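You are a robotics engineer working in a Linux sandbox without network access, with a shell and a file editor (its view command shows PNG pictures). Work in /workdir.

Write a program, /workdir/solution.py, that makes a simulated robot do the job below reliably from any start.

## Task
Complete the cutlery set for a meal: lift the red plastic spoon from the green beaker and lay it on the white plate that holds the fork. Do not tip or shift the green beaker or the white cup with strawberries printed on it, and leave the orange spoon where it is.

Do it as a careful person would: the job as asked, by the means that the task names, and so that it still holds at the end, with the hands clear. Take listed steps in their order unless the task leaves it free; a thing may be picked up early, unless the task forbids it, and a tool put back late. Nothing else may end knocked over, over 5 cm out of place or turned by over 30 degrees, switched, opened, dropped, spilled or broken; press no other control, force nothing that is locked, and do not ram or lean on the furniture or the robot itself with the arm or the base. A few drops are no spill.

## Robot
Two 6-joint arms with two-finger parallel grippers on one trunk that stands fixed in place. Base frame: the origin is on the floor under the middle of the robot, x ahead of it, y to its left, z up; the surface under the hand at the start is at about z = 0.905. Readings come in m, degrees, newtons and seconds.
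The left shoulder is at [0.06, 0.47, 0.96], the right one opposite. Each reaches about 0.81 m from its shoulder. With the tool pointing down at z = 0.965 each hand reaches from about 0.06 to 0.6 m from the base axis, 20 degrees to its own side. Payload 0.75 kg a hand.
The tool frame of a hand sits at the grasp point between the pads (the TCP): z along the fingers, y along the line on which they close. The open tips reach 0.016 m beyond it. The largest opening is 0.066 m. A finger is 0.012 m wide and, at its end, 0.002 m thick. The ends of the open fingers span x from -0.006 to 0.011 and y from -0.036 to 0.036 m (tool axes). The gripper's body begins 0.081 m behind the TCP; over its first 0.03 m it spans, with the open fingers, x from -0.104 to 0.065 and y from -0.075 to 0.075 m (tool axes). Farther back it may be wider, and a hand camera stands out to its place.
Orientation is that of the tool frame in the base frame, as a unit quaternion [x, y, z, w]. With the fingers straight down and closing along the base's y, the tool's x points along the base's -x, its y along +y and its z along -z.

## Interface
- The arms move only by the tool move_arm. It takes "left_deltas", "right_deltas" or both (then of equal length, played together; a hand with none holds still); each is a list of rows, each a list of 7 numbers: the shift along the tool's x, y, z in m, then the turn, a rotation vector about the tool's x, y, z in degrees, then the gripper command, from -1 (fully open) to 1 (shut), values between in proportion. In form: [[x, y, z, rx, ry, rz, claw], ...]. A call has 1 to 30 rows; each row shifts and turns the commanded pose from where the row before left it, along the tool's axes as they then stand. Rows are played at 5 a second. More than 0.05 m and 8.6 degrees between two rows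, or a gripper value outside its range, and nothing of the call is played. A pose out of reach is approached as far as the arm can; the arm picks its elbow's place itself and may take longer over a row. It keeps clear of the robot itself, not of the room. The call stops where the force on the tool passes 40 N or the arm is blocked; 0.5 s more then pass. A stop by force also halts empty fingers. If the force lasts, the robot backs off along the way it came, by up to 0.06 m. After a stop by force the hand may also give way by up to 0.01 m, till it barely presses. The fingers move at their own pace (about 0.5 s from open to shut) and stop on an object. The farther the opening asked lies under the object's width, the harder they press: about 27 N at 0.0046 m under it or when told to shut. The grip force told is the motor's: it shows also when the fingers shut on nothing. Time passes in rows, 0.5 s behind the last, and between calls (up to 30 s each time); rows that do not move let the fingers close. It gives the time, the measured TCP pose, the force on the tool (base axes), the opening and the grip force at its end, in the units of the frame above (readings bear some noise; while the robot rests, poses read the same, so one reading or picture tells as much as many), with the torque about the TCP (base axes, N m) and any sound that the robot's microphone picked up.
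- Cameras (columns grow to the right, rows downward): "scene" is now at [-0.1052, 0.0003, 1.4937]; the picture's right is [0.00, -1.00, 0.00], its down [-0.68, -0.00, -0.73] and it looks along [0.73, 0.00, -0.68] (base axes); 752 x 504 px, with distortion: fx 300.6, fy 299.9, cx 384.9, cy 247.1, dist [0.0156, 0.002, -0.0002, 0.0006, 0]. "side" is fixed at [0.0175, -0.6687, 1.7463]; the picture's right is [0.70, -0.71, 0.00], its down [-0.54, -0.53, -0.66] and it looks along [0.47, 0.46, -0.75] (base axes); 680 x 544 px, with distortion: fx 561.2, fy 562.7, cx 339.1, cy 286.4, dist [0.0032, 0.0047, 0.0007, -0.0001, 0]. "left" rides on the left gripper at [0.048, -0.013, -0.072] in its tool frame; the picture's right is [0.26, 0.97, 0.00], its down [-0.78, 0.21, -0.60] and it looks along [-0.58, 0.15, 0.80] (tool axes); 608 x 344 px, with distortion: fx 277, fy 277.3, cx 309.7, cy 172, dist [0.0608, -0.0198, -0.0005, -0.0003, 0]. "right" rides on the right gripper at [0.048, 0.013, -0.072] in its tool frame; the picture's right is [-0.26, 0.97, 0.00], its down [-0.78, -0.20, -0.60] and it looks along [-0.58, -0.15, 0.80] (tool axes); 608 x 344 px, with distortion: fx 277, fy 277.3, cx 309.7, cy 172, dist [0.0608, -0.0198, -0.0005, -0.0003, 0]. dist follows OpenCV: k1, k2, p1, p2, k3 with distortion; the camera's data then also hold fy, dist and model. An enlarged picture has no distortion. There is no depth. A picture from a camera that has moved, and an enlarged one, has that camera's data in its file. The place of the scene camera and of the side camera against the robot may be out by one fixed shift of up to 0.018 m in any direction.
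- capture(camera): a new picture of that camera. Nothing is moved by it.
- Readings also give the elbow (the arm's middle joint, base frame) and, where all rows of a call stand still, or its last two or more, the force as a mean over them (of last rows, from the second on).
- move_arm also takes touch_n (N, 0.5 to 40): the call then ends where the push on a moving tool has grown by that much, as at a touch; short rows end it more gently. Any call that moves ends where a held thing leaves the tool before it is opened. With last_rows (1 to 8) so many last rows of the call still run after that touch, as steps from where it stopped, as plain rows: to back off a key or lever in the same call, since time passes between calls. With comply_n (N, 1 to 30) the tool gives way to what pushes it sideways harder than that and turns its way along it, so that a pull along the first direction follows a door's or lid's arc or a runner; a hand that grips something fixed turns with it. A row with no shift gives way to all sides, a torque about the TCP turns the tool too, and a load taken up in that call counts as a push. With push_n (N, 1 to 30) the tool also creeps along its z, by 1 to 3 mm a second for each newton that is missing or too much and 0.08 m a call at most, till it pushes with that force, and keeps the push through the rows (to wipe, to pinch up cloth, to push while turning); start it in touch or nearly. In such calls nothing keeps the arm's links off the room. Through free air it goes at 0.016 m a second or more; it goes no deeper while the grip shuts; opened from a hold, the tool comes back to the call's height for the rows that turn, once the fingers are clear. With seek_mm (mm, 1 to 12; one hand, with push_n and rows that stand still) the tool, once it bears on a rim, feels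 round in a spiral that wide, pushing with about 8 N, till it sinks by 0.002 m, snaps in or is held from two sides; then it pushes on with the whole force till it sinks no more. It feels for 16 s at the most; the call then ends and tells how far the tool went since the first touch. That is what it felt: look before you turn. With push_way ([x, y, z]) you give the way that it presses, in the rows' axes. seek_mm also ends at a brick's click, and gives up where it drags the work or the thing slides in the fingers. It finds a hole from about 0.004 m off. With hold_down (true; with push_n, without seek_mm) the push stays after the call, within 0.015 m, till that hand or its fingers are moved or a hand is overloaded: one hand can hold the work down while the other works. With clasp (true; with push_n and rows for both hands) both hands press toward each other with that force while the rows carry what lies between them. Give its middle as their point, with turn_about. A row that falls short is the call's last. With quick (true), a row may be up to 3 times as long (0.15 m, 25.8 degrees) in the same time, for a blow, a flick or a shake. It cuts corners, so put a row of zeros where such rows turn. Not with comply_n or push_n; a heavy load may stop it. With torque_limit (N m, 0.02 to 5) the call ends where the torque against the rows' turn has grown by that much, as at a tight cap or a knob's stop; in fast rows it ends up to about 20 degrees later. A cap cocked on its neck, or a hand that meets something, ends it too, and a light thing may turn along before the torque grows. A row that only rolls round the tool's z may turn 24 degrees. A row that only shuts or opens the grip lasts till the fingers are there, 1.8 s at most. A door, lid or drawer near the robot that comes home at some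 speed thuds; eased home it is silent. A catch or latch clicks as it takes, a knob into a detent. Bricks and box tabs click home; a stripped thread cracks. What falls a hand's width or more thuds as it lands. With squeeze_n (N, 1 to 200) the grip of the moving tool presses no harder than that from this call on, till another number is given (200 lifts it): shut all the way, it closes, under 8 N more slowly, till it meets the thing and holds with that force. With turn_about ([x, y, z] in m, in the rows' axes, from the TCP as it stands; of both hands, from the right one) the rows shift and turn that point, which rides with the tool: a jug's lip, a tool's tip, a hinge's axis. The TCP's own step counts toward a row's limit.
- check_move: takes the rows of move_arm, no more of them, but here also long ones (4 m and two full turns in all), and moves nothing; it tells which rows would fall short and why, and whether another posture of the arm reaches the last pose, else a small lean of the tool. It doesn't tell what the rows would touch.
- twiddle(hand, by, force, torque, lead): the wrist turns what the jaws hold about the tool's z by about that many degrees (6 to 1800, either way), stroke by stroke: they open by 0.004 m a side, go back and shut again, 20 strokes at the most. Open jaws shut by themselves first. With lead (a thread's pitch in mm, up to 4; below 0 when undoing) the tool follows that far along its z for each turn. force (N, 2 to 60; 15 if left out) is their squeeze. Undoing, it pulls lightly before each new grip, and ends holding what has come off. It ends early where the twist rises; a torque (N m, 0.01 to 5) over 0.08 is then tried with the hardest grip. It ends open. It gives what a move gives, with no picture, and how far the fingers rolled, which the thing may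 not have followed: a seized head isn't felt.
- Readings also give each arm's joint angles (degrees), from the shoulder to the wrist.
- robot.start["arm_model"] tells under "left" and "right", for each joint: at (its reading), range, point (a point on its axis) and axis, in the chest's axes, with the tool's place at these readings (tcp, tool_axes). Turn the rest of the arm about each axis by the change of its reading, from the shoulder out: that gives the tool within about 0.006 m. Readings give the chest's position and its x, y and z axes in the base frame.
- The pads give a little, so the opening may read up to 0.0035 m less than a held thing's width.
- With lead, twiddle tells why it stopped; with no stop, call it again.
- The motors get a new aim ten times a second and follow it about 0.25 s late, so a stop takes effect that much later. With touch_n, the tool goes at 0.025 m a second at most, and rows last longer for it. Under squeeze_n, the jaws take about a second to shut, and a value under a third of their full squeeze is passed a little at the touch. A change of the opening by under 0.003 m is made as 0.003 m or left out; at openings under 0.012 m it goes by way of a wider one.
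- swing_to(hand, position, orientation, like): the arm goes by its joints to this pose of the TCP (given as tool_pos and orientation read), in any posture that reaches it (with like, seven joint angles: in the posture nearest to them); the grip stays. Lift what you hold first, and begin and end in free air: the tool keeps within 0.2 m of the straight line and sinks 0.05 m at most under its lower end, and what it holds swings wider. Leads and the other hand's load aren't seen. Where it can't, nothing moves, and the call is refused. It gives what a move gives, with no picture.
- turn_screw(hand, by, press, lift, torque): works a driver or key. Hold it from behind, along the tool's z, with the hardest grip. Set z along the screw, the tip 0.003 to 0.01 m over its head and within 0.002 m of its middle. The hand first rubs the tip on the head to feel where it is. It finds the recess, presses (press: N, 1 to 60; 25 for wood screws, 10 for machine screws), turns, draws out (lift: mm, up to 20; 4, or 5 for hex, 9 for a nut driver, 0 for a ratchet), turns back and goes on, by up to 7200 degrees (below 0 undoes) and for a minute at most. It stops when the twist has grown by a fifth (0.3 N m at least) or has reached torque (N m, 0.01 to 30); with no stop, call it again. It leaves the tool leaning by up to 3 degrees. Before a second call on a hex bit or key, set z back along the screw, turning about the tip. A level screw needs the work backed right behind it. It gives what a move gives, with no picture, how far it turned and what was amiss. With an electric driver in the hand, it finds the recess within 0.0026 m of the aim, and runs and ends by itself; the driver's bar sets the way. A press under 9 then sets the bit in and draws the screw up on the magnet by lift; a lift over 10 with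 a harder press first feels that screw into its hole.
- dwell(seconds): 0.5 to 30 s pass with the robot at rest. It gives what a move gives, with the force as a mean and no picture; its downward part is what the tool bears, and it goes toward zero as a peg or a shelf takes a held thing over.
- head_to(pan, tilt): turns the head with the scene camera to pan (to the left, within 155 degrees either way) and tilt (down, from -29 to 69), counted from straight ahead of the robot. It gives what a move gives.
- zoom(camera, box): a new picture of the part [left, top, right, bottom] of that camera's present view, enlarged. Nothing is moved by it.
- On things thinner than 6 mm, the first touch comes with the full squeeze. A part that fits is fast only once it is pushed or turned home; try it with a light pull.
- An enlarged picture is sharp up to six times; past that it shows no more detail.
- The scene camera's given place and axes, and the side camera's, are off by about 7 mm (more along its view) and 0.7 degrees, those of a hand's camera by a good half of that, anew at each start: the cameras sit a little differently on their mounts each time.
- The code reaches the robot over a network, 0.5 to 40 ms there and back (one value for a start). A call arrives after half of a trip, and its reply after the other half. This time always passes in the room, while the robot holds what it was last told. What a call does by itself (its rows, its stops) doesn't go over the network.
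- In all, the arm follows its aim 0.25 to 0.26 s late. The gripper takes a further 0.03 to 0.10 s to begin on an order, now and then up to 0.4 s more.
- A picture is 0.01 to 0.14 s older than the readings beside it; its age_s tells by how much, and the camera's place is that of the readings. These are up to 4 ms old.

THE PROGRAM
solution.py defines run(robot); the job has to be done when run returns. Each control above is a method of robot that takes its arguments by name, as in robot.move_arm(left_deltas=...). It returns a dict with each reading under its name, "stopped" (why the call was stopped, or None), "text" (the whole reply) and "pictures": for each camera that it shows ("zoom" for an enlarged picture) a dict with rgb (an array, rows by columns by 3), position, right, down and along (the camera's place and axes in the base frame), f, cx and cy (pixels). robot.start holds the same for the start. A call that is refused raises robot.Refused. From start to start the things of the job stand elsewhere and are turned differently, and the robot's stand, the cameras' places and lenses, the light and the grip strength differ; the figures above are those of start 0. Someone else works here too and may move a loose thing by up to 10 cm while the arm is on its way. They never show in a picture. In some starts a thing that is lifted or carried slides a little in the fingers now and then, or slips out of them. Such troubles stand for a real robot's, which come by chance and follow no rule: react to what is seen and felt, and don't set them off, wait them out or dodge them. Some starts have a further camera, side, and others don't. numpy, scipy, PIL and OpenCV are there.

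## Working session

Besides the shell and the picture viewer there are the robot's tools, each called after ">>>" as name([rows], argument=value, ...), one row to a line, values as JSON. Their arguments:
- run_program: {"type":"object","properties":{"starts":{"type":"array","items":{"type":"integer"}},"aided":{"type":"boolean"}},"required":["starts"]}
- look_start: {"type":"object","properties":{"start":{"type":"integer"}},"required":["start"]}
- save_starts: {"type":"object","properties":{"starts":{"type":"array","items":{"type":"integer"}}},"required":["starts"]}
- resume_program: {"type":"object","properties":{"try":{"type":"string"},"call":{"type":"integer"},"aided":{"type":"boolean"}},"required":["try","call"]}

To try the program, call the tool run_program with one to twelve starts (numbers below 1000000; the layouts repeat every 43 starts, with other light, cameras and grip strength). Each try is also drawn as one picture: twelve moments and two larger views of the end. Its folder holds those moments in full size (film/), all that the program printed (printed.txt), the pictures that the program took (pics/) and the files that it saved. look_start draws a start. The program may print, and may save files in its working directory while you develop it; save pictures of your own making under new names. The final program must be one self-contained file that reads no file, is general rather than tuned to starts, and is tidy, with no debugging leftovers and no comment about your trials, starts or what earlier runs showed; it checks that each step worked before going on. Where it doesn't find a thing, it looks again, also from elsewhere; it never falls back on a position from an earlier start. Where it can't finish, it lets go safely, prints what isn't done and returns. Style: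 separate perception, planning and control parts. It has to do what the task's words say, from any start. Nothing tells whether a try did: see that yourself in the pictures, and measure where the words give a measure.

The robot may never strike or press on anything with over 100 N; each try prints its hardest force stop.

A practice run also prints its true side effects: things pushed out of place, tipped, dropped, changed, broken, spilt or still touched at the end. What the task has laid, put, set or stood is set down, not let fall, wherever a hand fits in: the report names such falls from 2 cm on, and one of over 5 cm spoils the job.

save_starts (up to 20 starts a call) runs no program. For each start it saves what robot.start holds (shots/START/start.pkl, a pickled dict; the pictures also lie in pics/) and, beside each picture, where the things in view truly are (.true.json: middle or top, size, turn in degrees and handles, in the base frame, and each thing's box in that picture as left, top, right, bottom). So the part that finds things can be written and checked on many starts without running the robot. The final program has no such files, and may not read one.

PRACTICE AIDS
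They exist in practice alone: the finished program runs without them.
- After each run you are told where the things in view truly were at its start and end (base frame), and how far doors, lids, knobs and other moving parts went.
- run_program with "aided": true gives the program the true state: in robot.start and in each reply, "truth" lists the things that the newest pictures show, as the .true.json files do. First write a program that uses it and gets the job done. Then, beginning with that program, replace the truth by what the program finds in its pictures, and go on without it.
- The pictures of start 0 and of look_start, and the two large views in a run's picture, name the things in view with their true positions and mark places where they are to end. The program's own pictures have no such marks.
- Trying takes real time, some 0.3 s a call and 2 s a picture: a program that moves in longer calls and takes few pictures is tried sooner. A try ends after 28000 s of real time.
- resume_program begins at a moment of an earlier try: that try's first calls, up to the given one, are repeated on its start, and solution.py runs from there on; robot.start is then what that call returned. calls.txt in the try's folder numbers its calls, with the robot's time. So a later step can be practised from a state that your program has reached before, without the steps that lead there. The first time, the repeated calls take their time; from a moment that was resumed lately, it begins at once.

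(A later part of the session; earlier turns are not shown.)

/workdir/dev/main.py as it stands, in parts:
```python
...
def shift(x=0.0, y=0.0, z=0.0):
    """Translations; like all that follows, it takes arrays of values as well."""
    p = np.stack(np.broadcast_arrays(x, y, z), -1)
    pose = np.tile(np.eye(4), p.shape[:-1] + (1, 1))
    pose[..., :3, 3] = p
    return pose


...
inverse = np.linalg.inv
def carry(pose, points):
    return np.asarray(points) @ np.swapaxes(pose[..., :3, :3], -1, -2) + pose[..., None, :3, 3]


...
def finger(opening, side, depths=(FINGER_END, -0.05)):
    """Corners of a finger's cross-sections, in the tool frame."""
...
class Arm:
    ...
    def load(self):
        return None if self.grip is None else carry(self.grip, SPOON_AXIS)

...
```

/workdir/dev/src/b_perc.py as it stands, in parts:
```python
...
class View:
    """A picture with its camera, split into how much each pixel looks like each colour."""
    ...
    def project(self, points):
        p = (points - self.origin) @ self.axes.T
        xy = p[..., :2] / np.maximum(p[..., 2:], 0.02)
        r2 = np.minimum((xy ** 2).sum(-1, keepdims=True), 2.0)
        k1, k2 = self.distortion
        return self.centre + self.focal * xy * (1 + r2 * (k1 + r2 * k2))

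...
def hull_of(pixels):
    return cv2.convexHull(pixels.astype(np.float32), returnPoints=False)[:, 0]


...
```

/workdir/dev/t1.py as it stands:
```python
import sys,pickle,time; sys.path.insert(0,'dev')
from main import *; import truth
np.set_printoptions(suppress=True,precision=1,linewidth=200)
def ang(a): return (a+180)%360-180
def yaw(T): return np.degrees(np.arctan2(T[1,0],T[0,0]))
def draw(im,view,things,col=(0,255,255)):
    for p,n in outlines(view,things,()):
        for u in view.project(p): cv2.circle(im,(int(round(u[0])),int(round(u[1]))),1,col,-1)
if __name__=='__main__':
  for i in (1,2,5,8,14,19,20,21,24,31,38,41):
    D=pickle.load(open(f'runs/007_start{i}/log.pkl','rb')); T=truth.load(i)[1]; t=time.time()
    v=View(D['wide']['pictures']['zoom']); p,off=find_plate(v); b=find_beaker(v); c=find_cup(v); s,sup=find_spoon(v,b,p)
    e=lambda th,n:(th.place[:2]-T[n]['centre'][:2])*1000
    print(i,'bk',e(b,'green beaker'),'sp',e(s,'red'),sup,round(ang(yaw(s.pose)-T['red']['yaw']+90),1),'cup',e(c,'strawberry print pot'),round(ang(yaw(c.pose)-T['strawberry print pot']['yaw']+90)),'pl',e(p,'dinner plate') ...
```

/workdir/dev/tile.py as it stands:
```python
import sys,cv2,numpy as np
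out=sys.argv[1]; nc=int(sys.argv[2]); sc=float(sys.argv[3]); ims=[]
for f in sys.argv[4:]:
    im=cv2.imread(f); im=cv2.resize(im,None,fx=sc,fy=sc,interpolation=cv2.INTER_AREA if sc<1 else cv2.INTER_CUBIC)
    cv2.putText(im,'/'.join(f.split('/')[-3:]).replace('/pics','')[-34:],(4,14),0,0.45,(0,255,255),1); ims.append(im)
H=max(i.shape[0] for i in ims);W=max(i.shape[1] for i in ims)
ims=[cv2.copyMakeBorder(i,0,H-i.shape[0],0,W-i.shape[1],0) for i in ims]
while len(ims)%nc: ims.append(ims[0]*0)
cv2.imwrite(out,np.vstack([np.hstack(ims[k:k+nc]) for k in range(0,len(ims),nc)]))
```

View /workdir/runs/008_start6/film.png

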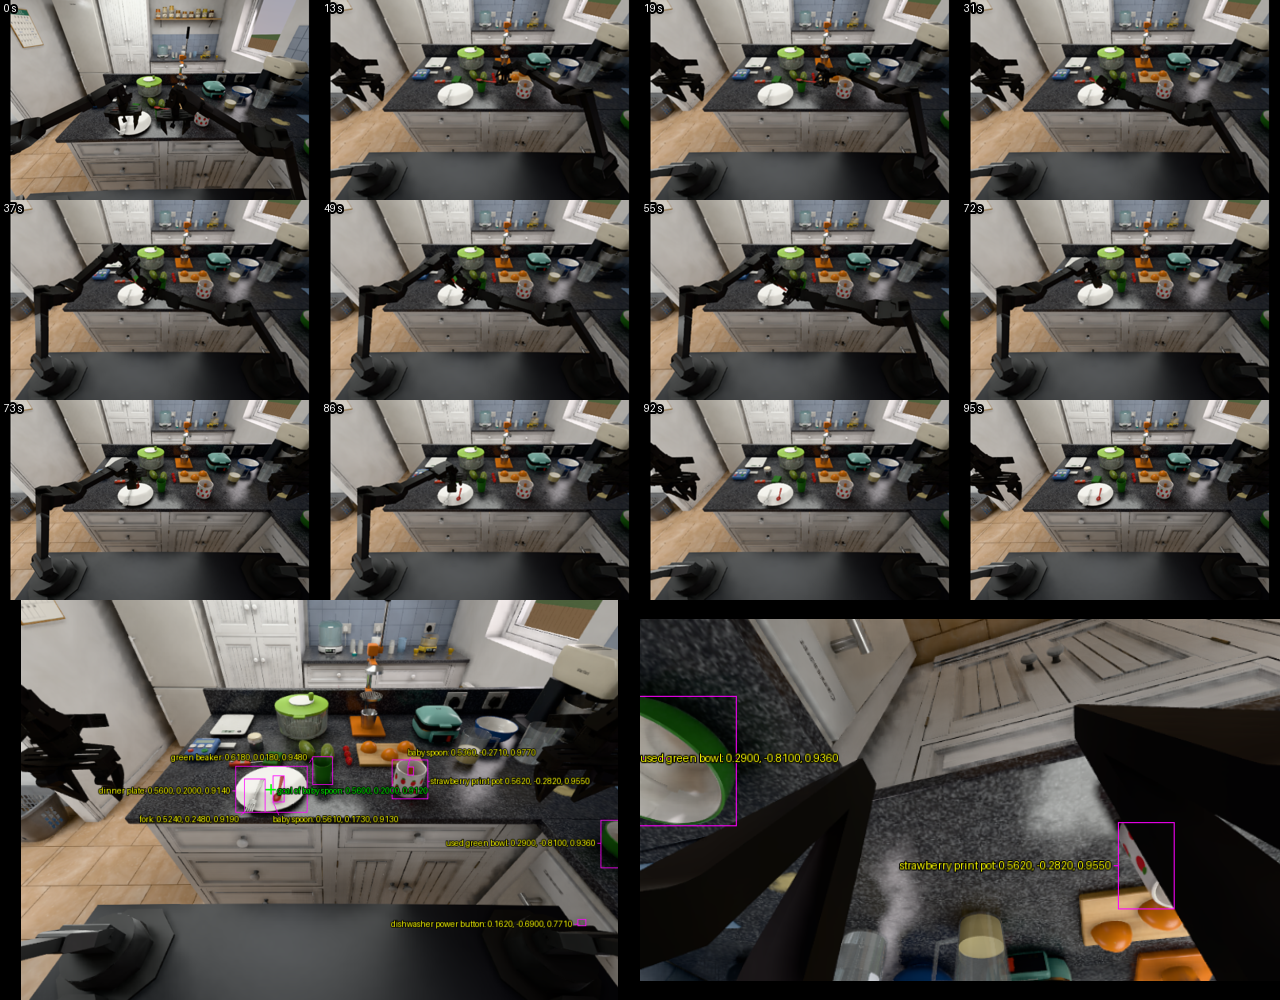

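```bash
cd /workdir; python3 dev/tile.py dev/m1.png 3 0.85 runs/008_start7/fit0{4,7,8}.jpg runs/008_start6/fit{04,07,08,11,15,16}.jpg; python3 - <<'EOF'
import pickle,numpy as np
for r,a,b in(('008_start7',23,34),('008_start6',52,65)):
    s,L=pickle.load(open(f'runs/{r}/log.pkl','rb'))
    for n,k,x in L[a:b]:
        if n=='move_arm': print(x['time_s'],x['left_tool_pos'],x['left_joint angles'],x['left_contact_force'],x['left_opening'])
print(L[63][2]['text'][:900])
EOF
```

```text
28.3 [0.5144, 0.1697, 0.9455] [32.4, 26.9, 0.0, 75.8, 3.5, 59.0, 32.4] [4.3, -3.4, 7.0] 0.0109
29.2 [0.5141, 0.1699, 0.9407] [32.3, 27.4, 0.0, 75.9, 3.5, 58.9, 32.4] [3.9, -3.2, 7.1] 0.0109
29.9 [0.5144, 0.1706, 0.9354] [32.3, 27.9, 0.0, 75.9, 3.5, 58.9, 32.3] [-0.7, 0.3, 4.8] 0.0109
30.6 [0.5142, 0.171, 0.9294] [32.3, 28.5, 0.0, 75.9, 3.5, 58.9, 32.2] [-9.4, 4.6, 0.8] 0.0109
31.3 [0.5144, 0.1709, 0.9287] [32.3, 28.6, 0.0, 75.9, 3.5, 58.9, 32.3] [-16.5, 9.6, -0.4] 0.0109
32.0 [0.5144, 0.1708, 0.9286] [32.3, 28.7, 0.0, 75.8, 3.5, 58.9, 32.2] [-9.5, 4.6, 8.3] 0.0109
32.8 [0.5145, 0.1708, 0.9285] [32.2, 28.7, 0.0, 75.8, 3.7, 58.9, 32.1] [-11.6, 7.7, 9.5] 0.0109
33.5 [0.5144, 0.1709, 0.9287] [32.2, 28.7, 0.0, 75.7, 3.7, 59.1, 32.1] [-17.5, 9.4, -0.6] 0.0109
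34.8 [0.5134, 0.1675, 0.9299] [32.5, 28.7, 0.0, 75.5, 3.9, 58.9, 32.2] [-4.0, -0.2, 6.9] 0.0266
36.9 [0.5135, 0.172, 1.0018] [32.2, 21.0, 0.0, 75.6, 3.6, 59.3, 32.1] [7.3, -5.0, -3.9] 0.0269
41.0 [0.2657, 0.4676, 1.1468] [0.6, -27.6, 0.0, 99.5, 0.1, 106.2, 0.8] [12.0, -1.7, 9.9] 0.0269
75.5 [0.5596, 0.1734, 0.9515] [34.4, 35.1, 0.0, 61.3, -11.8, 66.2, -144.6] [3.4, -2.1, 6.8] 0.009
76.5 [0.5589, 0.1737, 0.9451] [34.4, 35.6, 0.0, 61.4, -11.8, 66.2, -144.5] [-5.8, 4.6, 0.8] 0.009
77.2 [0.5577, 0.1745, 0.9383] [34.4, 36.3, 0.0, 61.4, -11.8, 66.5, -144.5] [-18.6, 12.5, -0.4] 0.009
77.9 [0.5581, 0.1741, 0.9374] [34.4, 36.4, 0.0, 61.4, -11.8, 66.4, -144.5] [0.2, 0.0, 4.7] 0.009
78.7 [0.5584, 0.1748, 0.9339] [34.4, 36.7, 0.0, 61.4, -12.0, 66.4, -144.4] [1.1, 0.8, 4.6] 0.009
79.4 [0.5587, 0.1741, 0.9307] [34.4, 37.0, 0.0, 61.4, -12.0, 66.1, -144.4] [4.7, -1.8, 7.1] 0.009
80.1 [0.558, 0.1743, 0.9252] [34.4, 37.6, 0.0, 61.4, -12.0, 66.2, -144.4] [-1.2, 1.5, 4.2] 0.009
80.9 [0.5583, 0.1742, 0.925] [34.4, 37.6, 0.0, 61.4, -12.0, 66.2, -144.4] [-17.3, 12.0, 0.0] 0.009
81.6 [0.5583, 0.1742, 0.925] [34.5, 37.7, 0.0, 61.3, -12.0, 66.3, -144.4] [-1.8, 2.4, 8.3] 0.009
82.3 [0.5583, 0.1741, 0.925] [34.5, 37.8, 0.0, 61.1, -12.0, 66.5, -144.4] [-1.9, 1.2, 5.0] 0.009
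83.7 [0.5578, 0.1725, 0.9251] [34.6, 37.8, 0.0, 61.1, -11.9, 66.4, -144.4] [-7.6, 5.3, 2.4] 0.0248
85.8 [0.556, 0.1733, 0.9974] [34.6, 30.4, 0.0, 61.3, -11.8, 66.6, -144.4] [5.5, -4.2, -3.5] 0.0248
91.8 [0.2646, 0.4687, 1.1474] [0.5, -27.9, 0.0, 99.6, -0.2, 106.2, 0.5] [10.6, 1.4, 8.2] 0.0248
time_s: 85.8
left_tool_pos: [0.556, 0.1733, 0.9974]
left_orientation: [0.977, -0.014, 0.21, 0.025]
left_contact_force: [5.5, -4.2, -3.5]
left_moment: [0.1, 0.29, 0.04]
left_opening: 0.0248
left_finger_force: 0.1
left_joint angles: [34.6, 30.4, 0.0, 61.3, -11.8, 66.6, -144.4]
left_elbow: [0.2271, 0.3551, 1.188]
right_tool_pos: [0.2642, -0.4702, 1.1478]
right_orientation: [0.0, 1.0, -0.003, 0.015]
right_contact_force: [-0.8, 0.2, -0.7]
right_moment: [0.0, 0.0, -0.04]
right_opening: 0.0659
right_finger_force: 0.1
right_joint angles: [0.3, -27.7, 0.0, 99.4, -0.4, 106.6, 0.2]
right_elbow: [-0.0271, -0.4701, 1.253]
left joints allow a turn about the tool's z of: [30.0, -320.0]
chest position: [-0.0001, 0.0, 0.9602]
chest axes: [[1.0, 0.0, 0.0], [0.0, 1.0, 0.0], [0.0, 0.0, 1.0]]
head pan, tilt: [0.0, 42.0]
```

View /workdir/dev/m1.png

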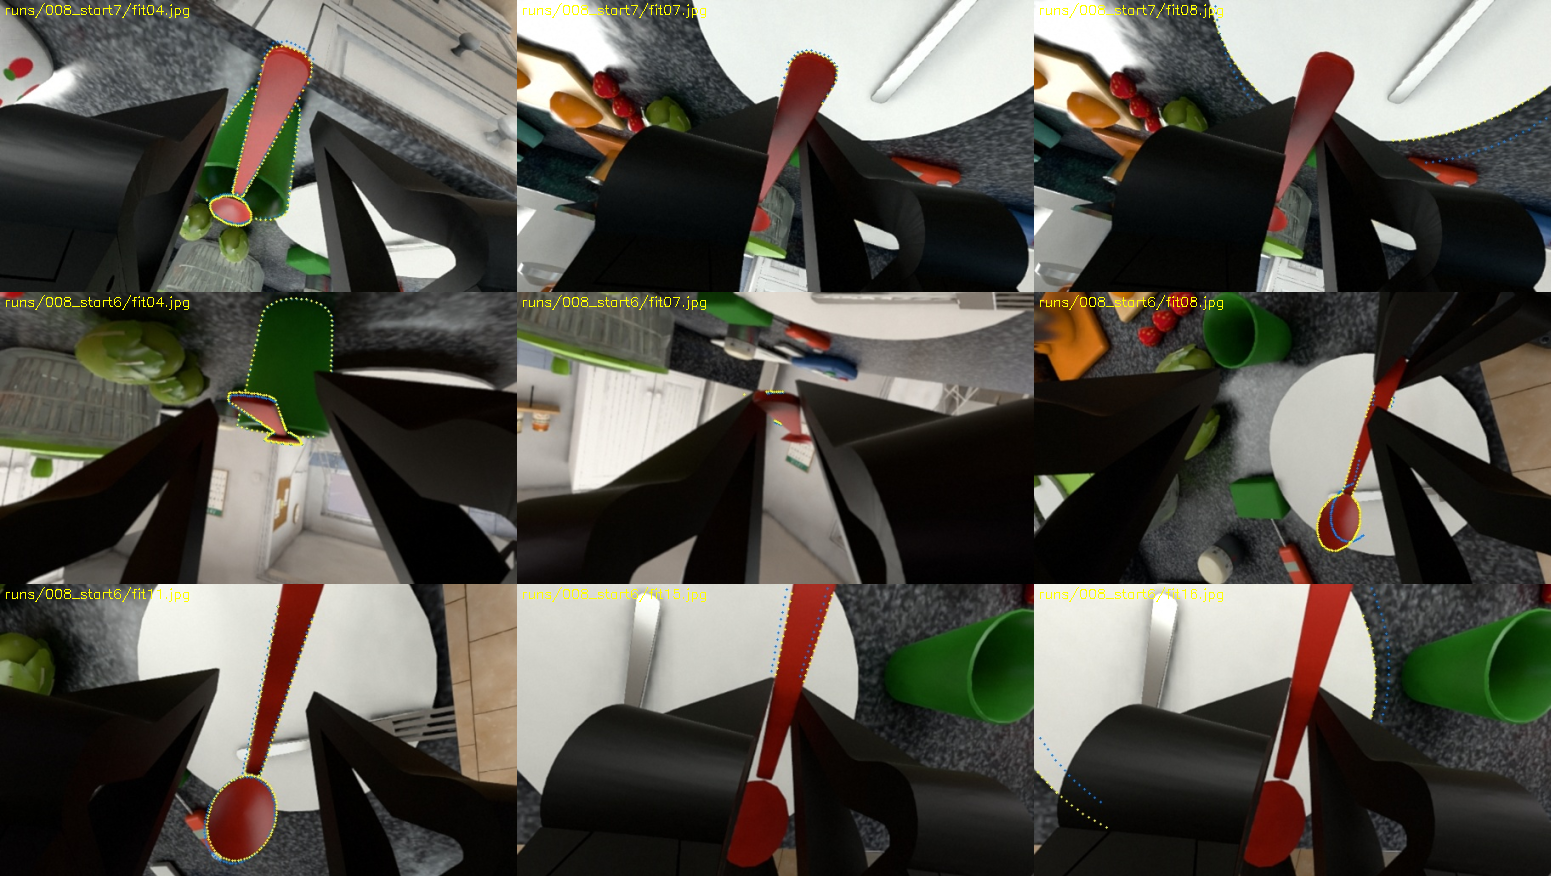

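>>> run_program(starts=[20,21,5,22,8,19])

```text
start 20: the program ran to its end; ended at 237 s after 168 calls; force stops 0; side effects: none; picture: runs/009_start20/film.png
truly, at the start (base frame, m): baby spoon middle [0.726, -0.131, 0.993], turned 116.0 degrees; dinner plate middle [0.61, 0.05, 0.914], turned 90.0 degrees; green beaker middle [0.693, -0.148, 0.948], turned 116.0 degrees; strawberry print pot middle [0.653, -0.36, 0.955], turned -55.0 degrees; fork middle [0.574, 0.098, 0.919], turned 89.0 degrees
truly, at the end (base frame, m): baby spoon middle [0.597, 0.01, 0.915], turned -113.0 degrees; dinner plate middle [0.61, 0.05, 0.914], turned 90.0 degrees; green beaker middle [0.693, -0.148, 0.948], turned 116.0 degrees; strawberry print pot middle [0.653, -0.36, 0.955], turned -55.0 degrees; baby spoon middle [0.63, -0.376, 0.977], turned -55.0 degrees
truly, parts that move: inner bench cabinet drawer slides from 0 (shut) to 380 (open) mm: 0 at the start, 0 to 0 on the way, 0 at the end; salad spinner crank turns from 0 (shut) to 360 (open) degrees: 0 at the start, 0 to 0 on the way, 0 at the end; thermometer power button slides from 0 (shut) to 3 (open) mm: -0 at the start, -0 to -0 on the way, -0 at the end; top end bench drawer slides from 0 (shut) to 380 (open) mm: 0 at the start, 0 to 0 on the way, 0 at the end; dial turns from 0 (shut) to 355 (open) degrees: 0 at the start, 0 to 0 on the way, 0 at the end; label maker print button slides from 0 (shut) to 3 (open) mm: -0 at the start, -0 to -0 on the way, -0 at the end
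Setback: the right hand does not see the spoon where it should be
Setback: the right hand does not see the spoon where it should be
Setback: the right hand does not see the spoon where it should be
Setback: the right hand does not see the spoon where it should be
Setback: the right hand does not see the spoon where it should be
The red spoon lies on the plate.

start 21: the program ran to its end; ended at 96 s after 66 calls; force stops 0; side effects: none; picture: runs/009_start21/film.png
truly, at the start (base frame, m): baby spoon middle [0.702, -0.136, 0.993], turned 3.0 degrees; dinner plate middle [0.61, 0.15, 0.914], turned 90.0 degrees; green beaker middle [0.7, -0.099, 0.948], turned 3.0 degrees; strawberry print pot middle [0.573, -0.31, 0.955], turned -49.0 degrees; fork middle [0.574, 0.198, 0.919], turned 89.0 degrees; baby spoon middle [0.552, -0.329, 0.977], turned -49.0 degrees
truly, at the end (base frame, m): baby spoon middle [0.613, 0.108, 0.915], turned 90.0 degrees; dinner plate middle [0.61, 0.15, 0.914], turned 90.0 degrees; green beaker middle [0.7, -0.099, 0.948], turned 3.0 degrees; strawberry print pot middle [0.573, -0.31, 0.955], turned -49.0 degrees; baby spoon middle [0.552, -0.329, 0.977], turned -49.0 degrees; used green bowl middle [0.34, -0.86, 0.936], turned 130.0 degrees
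truly, parts that move: inner bench cabinet drawer slides from 0 (shut) to 380 (open) mm: 0 at the start, 0 to 0 on the way, 0 at the end; thermometer power button slides from 0 (shut) to 3 (open) mm: -0 at the start, -0 to -0 on the way, -0 at the end; top end bench drawer slides from 0 (shut) to 380 (open) mm: 0 at the start, 0 to 0 on the way, 0 at the end; dial turns from 0 (shut) to 355 (open) degrees: 0 at the start, 0 to 0 on the way, 0 at the end
The red spoon lies on the plate.

start 5: the program ran to its end; ended at 28 s after 22 calls; force stops 0; side effects: baby spoon is still touched; picture: runs/009_start5/film.png
truly, at the start (base frame, m): baby spoon middle [0.615, -0.045, 0.993], turned 86.0 degrees; dinner plate middle [0.56, 0.15, 0.914], turned 90.0 degrees; green beaker middle [0.578, -0.043, 0.948], turned 86.0 degrees; strawberry print pot middle [0.474, -0.217, 0.955], turned -42.0 degrees; baby spoon middle [0.455, -0.238, 0.977], turned -42.0 degrees; fork middle [0.524, 0.198, 0.919], turned 89.0 degrees
truly, at the end (base frame, m): baby spoon middle [0.608, -0.052, 1.071], turned 84.0 degrees; dinner plate middle [0.56, 0.15, 0.914], turned 90.0 degrees; green beaker middle [0.578, -0.043, 0.948], turned 87.0 degrees; strawberry print pot middle [0.474, -0.217, 0.955], turned -42.0 degrees; lettuce heart middle [0.77, -0.05, 0.932], turned 90.0 degrees; strawberry middle [0.729, -0.138, 0.919], turned 90.0 degrees; strawberry middle [0.774, -0.135, 0.919], turned 90.0 degrees; lettuce heart middle [0.8, 0.04, 0.932], turned 115.0 degrees; strawberry middle [0.819, -0.132, 0.919], turned 90.0 degrees; orange half middle [0.82, -0.23, 0.937], turned 90.0 degrees; baby spoon middle [0.455, -0.238, 0.977], turned -42.0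 degrees; green sponge middle [0.732, 0.173, 0.92]; orange half middle [0.76, -0.31, 0.937], turned 90.0 degrees; beech chopping board middle [0.79, -0.31, 0.912], turned 90.0 degrees; fork middle [0.524, 0.198, 0.919], turned 89.0 degrees; salad spinner crank middle [1.02, 0.063, 1.058], turned to 0.0 degrees (shut 0.0, open 360.0)
truly, parts that move: salad spinner crank turns from 0 (shut) to 360 (open) degrees: 0 at the start, 0 to 0 on the way, 0 at the end
Setback: no way to pass the spoon to the other hand
Setback: no way to pass the spoon to the other hand
Setback: no way to pass the spoon to the other hand
Setback: no way to pass the spoon to the other hand
Setback: no way to pass the spoon to the other hand
Setback: no way to pass the spoon to the other hand
Setback: no way to pass the spoon to the other hand
Setback: no way to pass the spoon to the other hand
Setback: no way to pass the spoon to the other hand
Setback: no way to pass the spoon to the other hand
Setback: no way to pass the spoon to the other hand
Not done: the red spoon is not on the plate.

start 22: the program ran to its end; ended at 279 s after 144 calls; force stops 0; side effects: none; picture: runs/009_start22/film.png
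truly, at the start (base frame, m): baby spoon middle [0.533, -0.017, 0.993], turned 16.0 degrees; dinner plate middle [0.61, 0.2, 0.914], turned 90.0 degrees; green beaker middle [0.523, 0.018, 0.948], turned 16.0 degrees; strawberry print pot middle [0.596, -0.152, 0.955], turned 120.0 degrees; used green bowl middle [0.34, -0.81, 0.936], turned 130.0 degrees; fork middle [0.574, 0.248, 0.919], turned 89.0 degrees; dishwasher power button middle [0.212, -0.69, 0.771], slid to -0.0 (shut 0.0, open 0.002); used side plate middle [0.09, -0.85, 0.914], turned 130.0 degrees
truly, at the end (base frame, m): baby spoon middle [0.533, -0.017, 0.993], turned 16.0 degrees; dinner plate middle [0.61, 0.2, 0.914], turned 90.0 degrees; green beaker middle [0.523, 0.018, 0.948], turned 16.0 degrees; strawberry print pot middle [0.596, -0.152, 0.955], turned 120.0 degrees; baby spoon middle [0.62, -0.138, 0.977], turned 120.0 degrees; strawberry middle [0.779, -0.088, 0.919], turned 90.0 degrees; fork middle [0.574, 0.248, 0.919], turned 89.0 degrees; lettuce heart middle [0.82, 0.0, 0.932], turned 90.0 degrees; strawberry middle [0.824, -0.085, 0.919], turned 90.0 degrees; lettuce heart middle [0.85, 0.09, 0.932], turned 115.0 degrees; strawberry middle [0.869, -0.082, 0.919], turned 90.0 degrees; used green bowl middle [0.34, -0.81, 0.936], turned 130.0 degrees; orange half middle [0.81, -0.26, 0.937], turned 90.0 degrees; green sponge middle [0.782, 0.223, 0.92]; orange half middle [0.87, -0.18, 0.937], turned 90.0 degrees; dishwasher power button middle [0.212, -0.69, 0.771], slid to -0.0 (shut 0.0, open 0.002)
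truly, parts that move: dishwasher power button slides from 0 (shut) to 2 (open) mm: -0 at the start, -0 to -0 on the way, -0 at the end; dishwasher program dial turns from 0 (shut) to 240 (open) degrees: 0 at the start, 0 to 0 on the way, 0 at the end; thermometer power button slides from 0 (shut) to 3 (open) mm: -0 at the start, -0 to -0 on the way, -0 at the end
Setback: the left hand does not see the spoon where it should be
Setback: the left hand does not see the spoon where it should be
Setback: the left hand does not see the spoon where it should be
Setback: the left hand does not see the spoon where it should be
Setback: the left hand does not see the spoon where it should be
Setback: the left hand does not see the spoon where it should be
Setback: the left hand does not see the spoon where it should be
Setback: the left hand does not see the spoon where it should be
Setback: the left hand does not see the spoon where it should be
Setback: the left hand does not see the spoon where it should be
Setback: the left hand does not see the spoon where it should be
Setback: the left hand does not see the spoon where it should be
Not done: the red spoon is not on the plate.

start 8: the program ran to its end; ended at 134 s after 93 calls; force stops 0; side effects: none; picture: runs/009_start8/film.png
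truly, at the start (base frame, m): baby spoon middle [0.583, -0.012, 0.993], turned -53.0 degrees; dinner plate middle [0.61, 0.25, 0.914], turned 90.0 degrees; green beaker middle [0.613, 0.01, 0.948], turned -53.0 degrees; strawberry print pot middle [0.549, -0.109, 0.955], turned 175.0 degrees; baby spoon middle [0.551, -0.081, 0.977], turned 175.0 degrees; fork middle [0.574, 0.298, 0.919], turned 89.0 degrees
truly, at the end (base frame, m): baby spoon middle [0.609, 0.221, 0.913], turned 88.0 degrees; dinner plate middle [0.61, 0.25, 0.914], turned 90.0 degrees; green beaker middle [0.613, 0.01, 0.948], turned -53.0 degrees; strawberry print pot middle [0.549, -0.109, 0.955], turned 175.0 degrees; used green bowl middle [0.34, -0.76, 0.936], turned 130.0 degrees; dishwasher power button middle [0.212, -0.64, 0.771], slid to -0.0 (shut 0.0, open 0.002); fork middle [0.574, 0.298, 0.919], turned 89.0 degrees
truly, parts that move: dishwasher power button slides from 0 (shut) to 2 (open) mm: -0 at the start, -0 to -0 on the way, -0 at the end; thermometer power button slides from 0 (shut) to 3 (open) mm: -0 at the start, -0 to -0 on the way, -0 at the end; top end bench drawer slides from 0 (shut) to 380 (open) mm: 0 at the start, 0 to 0 on the way, 0 at the end; dial turns from 0 (shut) to 355 (open) degrees: 0 at the start, 0 to 0 on the way, 0 at the end
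The red spoon lies on the plate.

start 19: the program ran to its end; ended at 167 s after 86 calls; force stops 0; side effects: none; picture: runs/009_start19/film.png
truly, at the start (base frame, m): baby spoon middle [0.655, -0.098, 0.993], turned 75.0 degrees; dinner plate middle [0.61, 0.15, 0.914], turned 90.0 degrees; green beaker middle [0.619, -0.088, 0.948], turned 75.0 degrees; strawberry print pot middle [0.654, -0.22, 0.955], turned -138.0 degrees; fork middle [0.574, 0.198, 0.919], turned 89.0 degrees; baby spoon middle [0.635, -0.199, 0.977], turned -138.0 degrees
truly, at the end (base frame, m): baby spoon middle [0.655, -0.098, 0.993], turned 75.0 degrees; dinner plate middle [0.61, 0.15, 0.914], turned 90.0 degrees; green beaker middle [0.619, -0.088, 0.948], turned 75.0 degrees; strawberry print pot middle [0.654, -0.22, 0.955], turned -138.0 degrees; baby spoon middle [0.635, -0.199, 0.977], turned -138.0 degrees; strawberry middle [0.779, -0.138, 0.919], turned 90.0 degrees; fork middle [0.574, 0.198, 0.919], turned 89.0 degrees; lettuce heart middle [0.82, -0.05, 0.932], turned 90.0 degrees; strawberry middle [0.824, -0.135, 0.919], turned 90.0 degrees; orange half middle [0.81, -0.31, 0.937], turned 90.0 degrees; lettuce heart middle [0.85, 0.04, 0.932], turned 115.0 degrees; strawberry middle [0.869, -0.132, 0.919], turned 90.0 degrees; orange half middle [0.87, -0.23, 0.937], turned 90.0 degrees; green sponge middle [0.782, 0.173, 0.92]; beech chopping board middle [0.84, -0.31, 0.912], turned 90.0 degrees
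truly, parts that move: inner bench cabinet drawer slides from 0 (shut) to 380 (open) mm: 0 at the start, 0 to 0 on the way, 0 at the end
Setback: no hand can reach the red spoon safely
Setback: the right hand cannot reach there
Setback: the right hand cannot reach there
Setback: the right hand cannot reach there
Setback: the right hand cannot reach there
Setback: the right hand cannot reach there
Setback: the right hand cannot reach there
Setback: the right hand cannot reach there
Setback: the right hand cannot reach there
Setback: no hand can reach the red spoon safely
Setback: the right hand cannot reach there
Setback: the right hand cannot reach there
Not done: the red spoon is not on the plate.
```

```bash
cd /workdir; f(){ grep -v settle runs/$1/notes.txt | cut -c1-150; }; f 009_start20 | head -14; echo ...;  f 009_start20 | tail -32 | grep -v fit; echo; f 009_start22 | head -7; echo; f 009_start5 | head -12; echo; f 009_start19 | head -8; echo; f 009_start21 | grep -v fit;  f 009_start8 | grep -v fit
```

```text
[5 5s] survey rim spoon[ 739.6 -119.6  993. ] beaker[ 705.2 -136. ] cup[ 666.8 -350.3] plate[618.7  61.2]
[5 5s] TAKE right x-40 roll0 lean-54 flip1
[7 12s]   fit01 r90 q [ 85. 100.] [81, 70] d [-7.9  5.2  3.5] [-0.5 -1.5  0.3]
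[10 14s]   fit02 r30 q [82. 86.] [123, 35] d [1.8 0.8 2.4] [ 0.4  0.4 -0.2]
[12 16s]   fit03 r30 q [77. 76.] [111, 37] d [ 0.7 -0.  -0.1] [ 0.1 -0.2 -0.1]
[18 21s]   fit04 r30 q [56. 47.] [61, 32] d [ 1.2 -0.4  1.8] [ 0.2 -0.5  0.2]
[25 34s] survey rim spoon[ 739.6 -119.6  993. ] beaker[ 705.2 -136. ] cup[ 666.8 -350.3] plate[618.7  61.2]
[25 34s] TAKE right x-40 roll0 lean-54 flip1
[27 41s]   fit05 r90 q [89. 99.] [80, 70] d [-7.9  5.5  3.5] [-0.4 -1.5  0.1]
[30 44s]   fit06 r30 q [82. 89.] [124, 35] d [2.  0.5 2.3] [ 0.4  0.4 -0.1]
[36 49s]   fit07 r30 q [74. 66.] [93, 32] d [ 0.7 -0.3 -0. ] [-0.  -0.6  0.1]
[42 55s]   fit08 r30 q [48. 52.] [65, 33] d [ 0.8 -0.2  0.5] [ 0.6 -1.7 -0.5]
[49 68s] survey rim spoon[ 738.4 -119.7  993. ] beaker[ 705.3 -136.1] cup[ 666.8 -350.3] plate[618.6  61.2]
[49 68s] TAKE right x-40 roll0 lean-54 flip1
...
[108 156s] survey rim spoon[ 738.4 -119.8  993. ] beaker[ 705.2 -136. ] cup[ 666.8 -350.3] plate[618.6  61.2]
[108 156s] TAKE right x-40 roll0 lean-54 flip1
[119 171s] shut r opening 24.2 force 24.2
[121 173s] check_grip r opening 24.2 pinch[-40.   0.   5.] roll0 lean-54 skew0
[124 182s] check_grip r opening 24.2 pinch[-40.6   0.    6.6] roll1 lean-53 skew-0
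[124 182s] TAKE left x60 roll0 lean36 flip0
[140 201s] shut l opening 13.6 force 24.5
[141 201s] check_grip l opening 13.6 pinch[59.7  0.2 -0. ] roll0 lean35 skew0
[146 212s] check_grip l opening 13.6 pinch[59.7  0.2 -0. ] roll0 lean35 skew0
[148 215s] check_grip l opening 13.6 pinch[59.7  0.2 -0. ] roll0 lean35 skew0
[161 224s] touch_down l True read z 0.9259 corrected [544.6  38.3 931.8]
[163 228s] lay done
[168 237s] survey plate spoon[611.4  20.2 913.1] beaker[ 705.2 -136. ] cup[ 666.8 -350.3] plate[618.6  61.2]
[168 237s] END

[5 4s] survey rim spoon[524.   -9.2 993. ] beaker[514.7  26.9] cup[ 582.5 -141.8] plate[601.5 209. ]
[5 4s] TAKE left x30 roll-24 lean-36 flip1
[7 11s]   fit01 r90 q [73. 97.] [85, 59] d [ 2.6 -7.1  1. ] [-1.2  4.1 -6.2]
[10 14s]   fit02 r30 q [38.  0.] [61, 13] d [ 0.7 -5.2  1.3] [0.8 0.2 0.2]
[17 28s] survey rim spoon[524.   -9.2 993. ] beaker[514.6  26.9] cup[ 582.5 -141.8] plate[601.5 209. ]
[17 28s] TAKE left x30 roll-24 lean-36 flip1
[19 35s]   fit03 r90 q [76. 95.] [79, 61] d [12.2 -3.3 -0.1] [-0.7  3.1 -1.6]

[5 5s] survey rim spoon[619.6 -53.1 993. ] beaker[584.7 -50.2] cup[ 477.2 -224.6] plate[567.1 142.7]
[5 5s] TAKE right x40 roll-60 lean-30 flip1
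[7 12s]   fit01 r90 q [100.  98.] [117, 50] d [-0.7  4.7 -6.3] [ 1.  -0.7  0.4]
[10 16s]   fit02 r30 q [100. 100.] [63, 21] d [2.3 1.8 1.8] [ 0.   0.3 -0.2]
[13 18s]   fit03 r30 q [100. 100.] [73, 28] d [ 0.1 -0.6  0.5] [-0.  -0.  -0.1]
[19 24s]   fit04 r30 q [100. 100.] [86, 29] d [-0.2 -0.2 -1.1] [ 0.2 -0.4 -0.2]
[20 26s] shut r opening 2.3 force 32.8
[22 28s]   fit05 r40 q [100.] [35] d [0.3 0.3 0.8] [ 0.  -2.2 -0.3]
[22 28s]   fit06 r40 q [100.] [36] d [0.9 1.4 0.4] [-1.   0.1  1.2]
[22 28s] check_grip r opening 2.3 pinch[40.3  1.   2.8] roll-86 lean-32 skew-0
[22 28s] END

[5 5s] survey rim spoon[648.4 -96.7 993. ] beaker[614.8 -87.6] cup[ 649.1 -217.7] plate[605.3 149.7]
[8 7s] survey rim spoon[648.4 -96.7 993. ] beaker[614.7 -87.7] cup[ 649.1 -217.7] plate[605.3 149.7]
[8 7s] TAKE right x-40 roll0 lean-54 flip1
[10 13s]   fit01 r90 q [80. 80.] [65, 50] d [ 4.3 -2.4 15.1] [-0.3 -0.2  0.3]
[16 23s] survey rim spoon[648.5 -96.7 993. ] beaker[614.7 -87.7] cup[ 646.4 -220.7] plate[605.3 149.7]
[16 23s] TAKE right x-40 roll0 lean-54 flip1
[18 30s]   fit02 r90 q [68. 80.] [65, 51] d [ 3.6 -1.6 15.1] [-0.1  0.1  0.7]
[24 39s] survey rim spoon[648.3 -96.7 993. ] beaker[614.7 -87.6] cup[ 649.1 -217.7] plate[605.3 149.7]

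[5 5s] survey rim spoon[ 703.5 -137.   993. ] beaker[ 700.7 -100.7] cup[ 572.6 -311.5] plate[609.9 149.3]
[5 5s] TAKE right x40 roll-78 lean-12 flip0
[20 27s] shut r opening 2.4 force 33.0
[22 29s] check_grip r opening 2.4 pinch[41.6  2.2 -0.5] roll86 lean-7 skew-2
[25 34s] check_grip r opening 2.4 pinch[41.4  2.5 -0.8] roll86 lean-8 skew-1
[25 34s] TAKE left x-20 roll0 lean-27 flip0
[35 47s] shut l opening 7.6 force 33.5
[36 47s] check_grip l opening 7.6 pinch[-19.8  -4.9   1.7] roll3 lean-23 skew1
[42 62s] check_grip l opening 7.6 pinch[-19.6  -6.8   2.5] roll4 lean-23 skew0
[45 73s] check_grip l opening 7.2 pinch[-22.2  -5.1   3.2] roll1 lean-26 skew1
[59 83s] touch_down l True read z 0.9265 corrected [586.  111.9 926.5]
[61 87s] lay done
[66 96s] survey plate spoon[616.6 107.5 913.2] beaker[ 702.3 -100.8] cup[ 572.6 -311.5] plate[609.8 149.3]
[66 96s] END
[5 5s] survey rim spoon[585. -12. 993.] beaker[613.3   9.9] cup[ 549.8 -109.5] plate[611.7 250. ]
[5 5s] TAKE left x20 roll-78 lean-6 flip1
[21 28s] shut l opening 2.6 force 22.8
[23 30s] check_grip l opening 2.6 pinch[19.9  2.9 -0.5] roll84 lean-9 skew-1
[26 34s] check_grip l opening 2.6 pinch[20.   3.3 -0.8] roll83 lean-8 skew-0
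[26 34s] TAKE right x60 roll0 lean36 flip0
[39 51s] shut r opening 14.4 force 23.1
[40 51s] check_grip r opening 14.4 pinch[59.8 -0.6 -0.7] roll-2 lean34 skew0
[46 65s] check_grip r opening 14.4 pinch[59.8 -0.6 -0.7] roll-2 lean34 skew0
[48 70s] check_grip r opening 14.4 pinch[59.2 -0.9 -0.7] roll-4 lean35 skew-0
[48 70s] TAKE left x-20 roll0 lean-27 flip0
[64 88s] shut l opening 20.6 force 22.3
[65 88s] check_grip l opening 20.6 pinch[-19.6   1.4  -2. ] roll-1 lean-25 skew-1
[71 103s] check_grip l opening 20.6 pinch[-22.1   4.8  -3.2] roll5 lean-25 skew-2
[74 113s] check_grip l opening 20.6 pinch[-19.    2.4  -1.9] roll7 lean-28 skew-2
[86 122s] touch_down l True read z 0.9284 corrected [585.7 225.3 931.1]
[88 125s] lay done
[93 134s] survey plate spoon[611.7 221.  913.4] beaker[614.6   9.9] cup[ 549.8 -109.5] plate[611.7 250.4]
[93 134s] END
```

```bash
cd /workdir; python3 dev/tile.py dev/m1.png 3 0.85 runs/009_start20/fit0{1,2,4}.jpg runs/009_start22/fit0{1,2}.jpg runs/009_start19/fit01.jpg  runs/009_start5/fit0{1,4,5}.jpg
```

```text
(no output)
```

View /workdir/dev/m1.png

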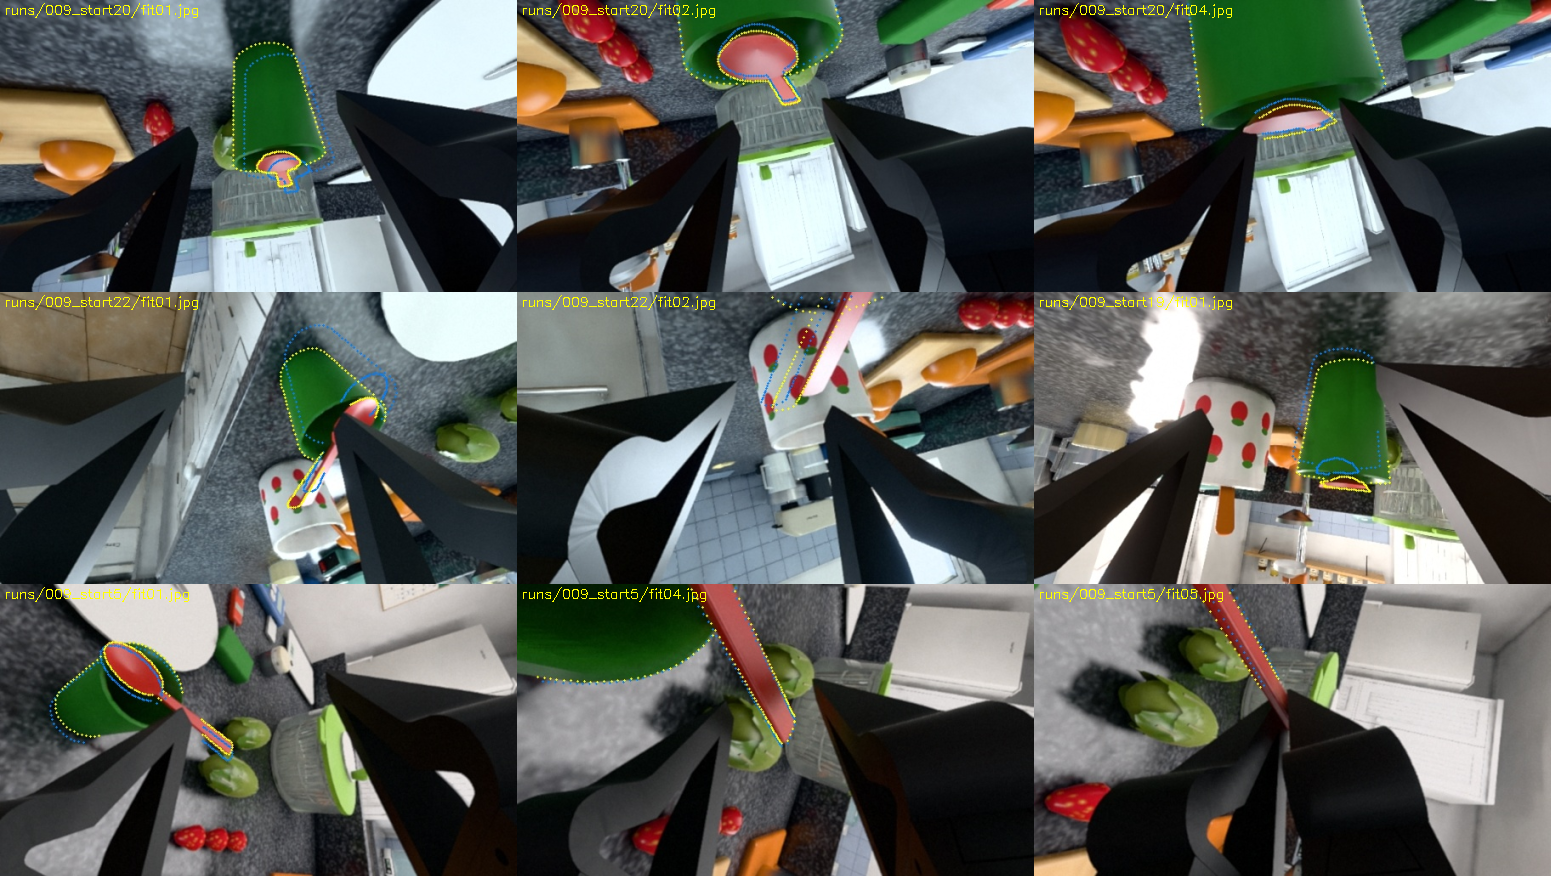

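```bash
cd /workdir; cat > dev/t6.py <<'EOF'
import sys; sys.path.insert(0,'dev')
from t1 import *
def toolof(r,s):
    M=shift(*r[s+'_tool_pos']); M[:3,:3]=Rotation.from_quat(r[s+'_orientation']).as_matrix(); return M
if __name__=='__main__':
  ims=[]
  for i,s in((1,'left'),(2,'left'),(3,'right'),(4,'right')):
    st=truth.load(i)[0]; p=st['pictures'][s]; v=View(p); M=toolof(st,s); im=cv2.resize(p['rgb'][...,::-1],None,fx=2.5,fy=2.5,interpolation=cv2.INTER_CUBIC); im=(255*(im/255.)**.6).astype(np.uint8)
    print(carry(inverse(M),[v.origin])*1000,st[s+'_opening'],(v.axes@M[:3,:3]).round(3).tolist())
    for k in(1,-1):
        u=v.project(carry(M,finger(.066,k))); cv2.polylines(im,[((u[hull_of(u)]+.5)*2.5).astype(np.int32)],True,(0,255,255),1)
    ims.append(im[150:650,300:1250])
  cv2.imwrite('dev/m1.png',np.vstack([np.hstack(ims[:2]),np.hstack(ims[2:])]))
EOF
python3 dev/t6.py
```

```text
[[ 47.4 -12.8 -72.1]] 0.066 [[0.255, 0.967, -0.0], [-0.776, 0.204, -0.597], [-0.577, 0.152, 0.802]]
[[ 48.7 -12.9 -72.3]] 0.066 [[0.254, 0.967, 0.002], [-0.775, 0.205, -0.598], [-0.579, 0.15, 0.802]]
[[ 48.7  12.5 -72.3]] 0.066 [[-0.256, 0.967, -0.001], [-0.775, -0.206, -0.598], [-0.578, -0.153, 0.802]]
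[[ 47.9  13.5 -72.1]] 0.066 [[-0.256, 0.967, 0.001], [-0.777, -0.205, -0.595], [-0.575, -0.153, 0.803]]
```

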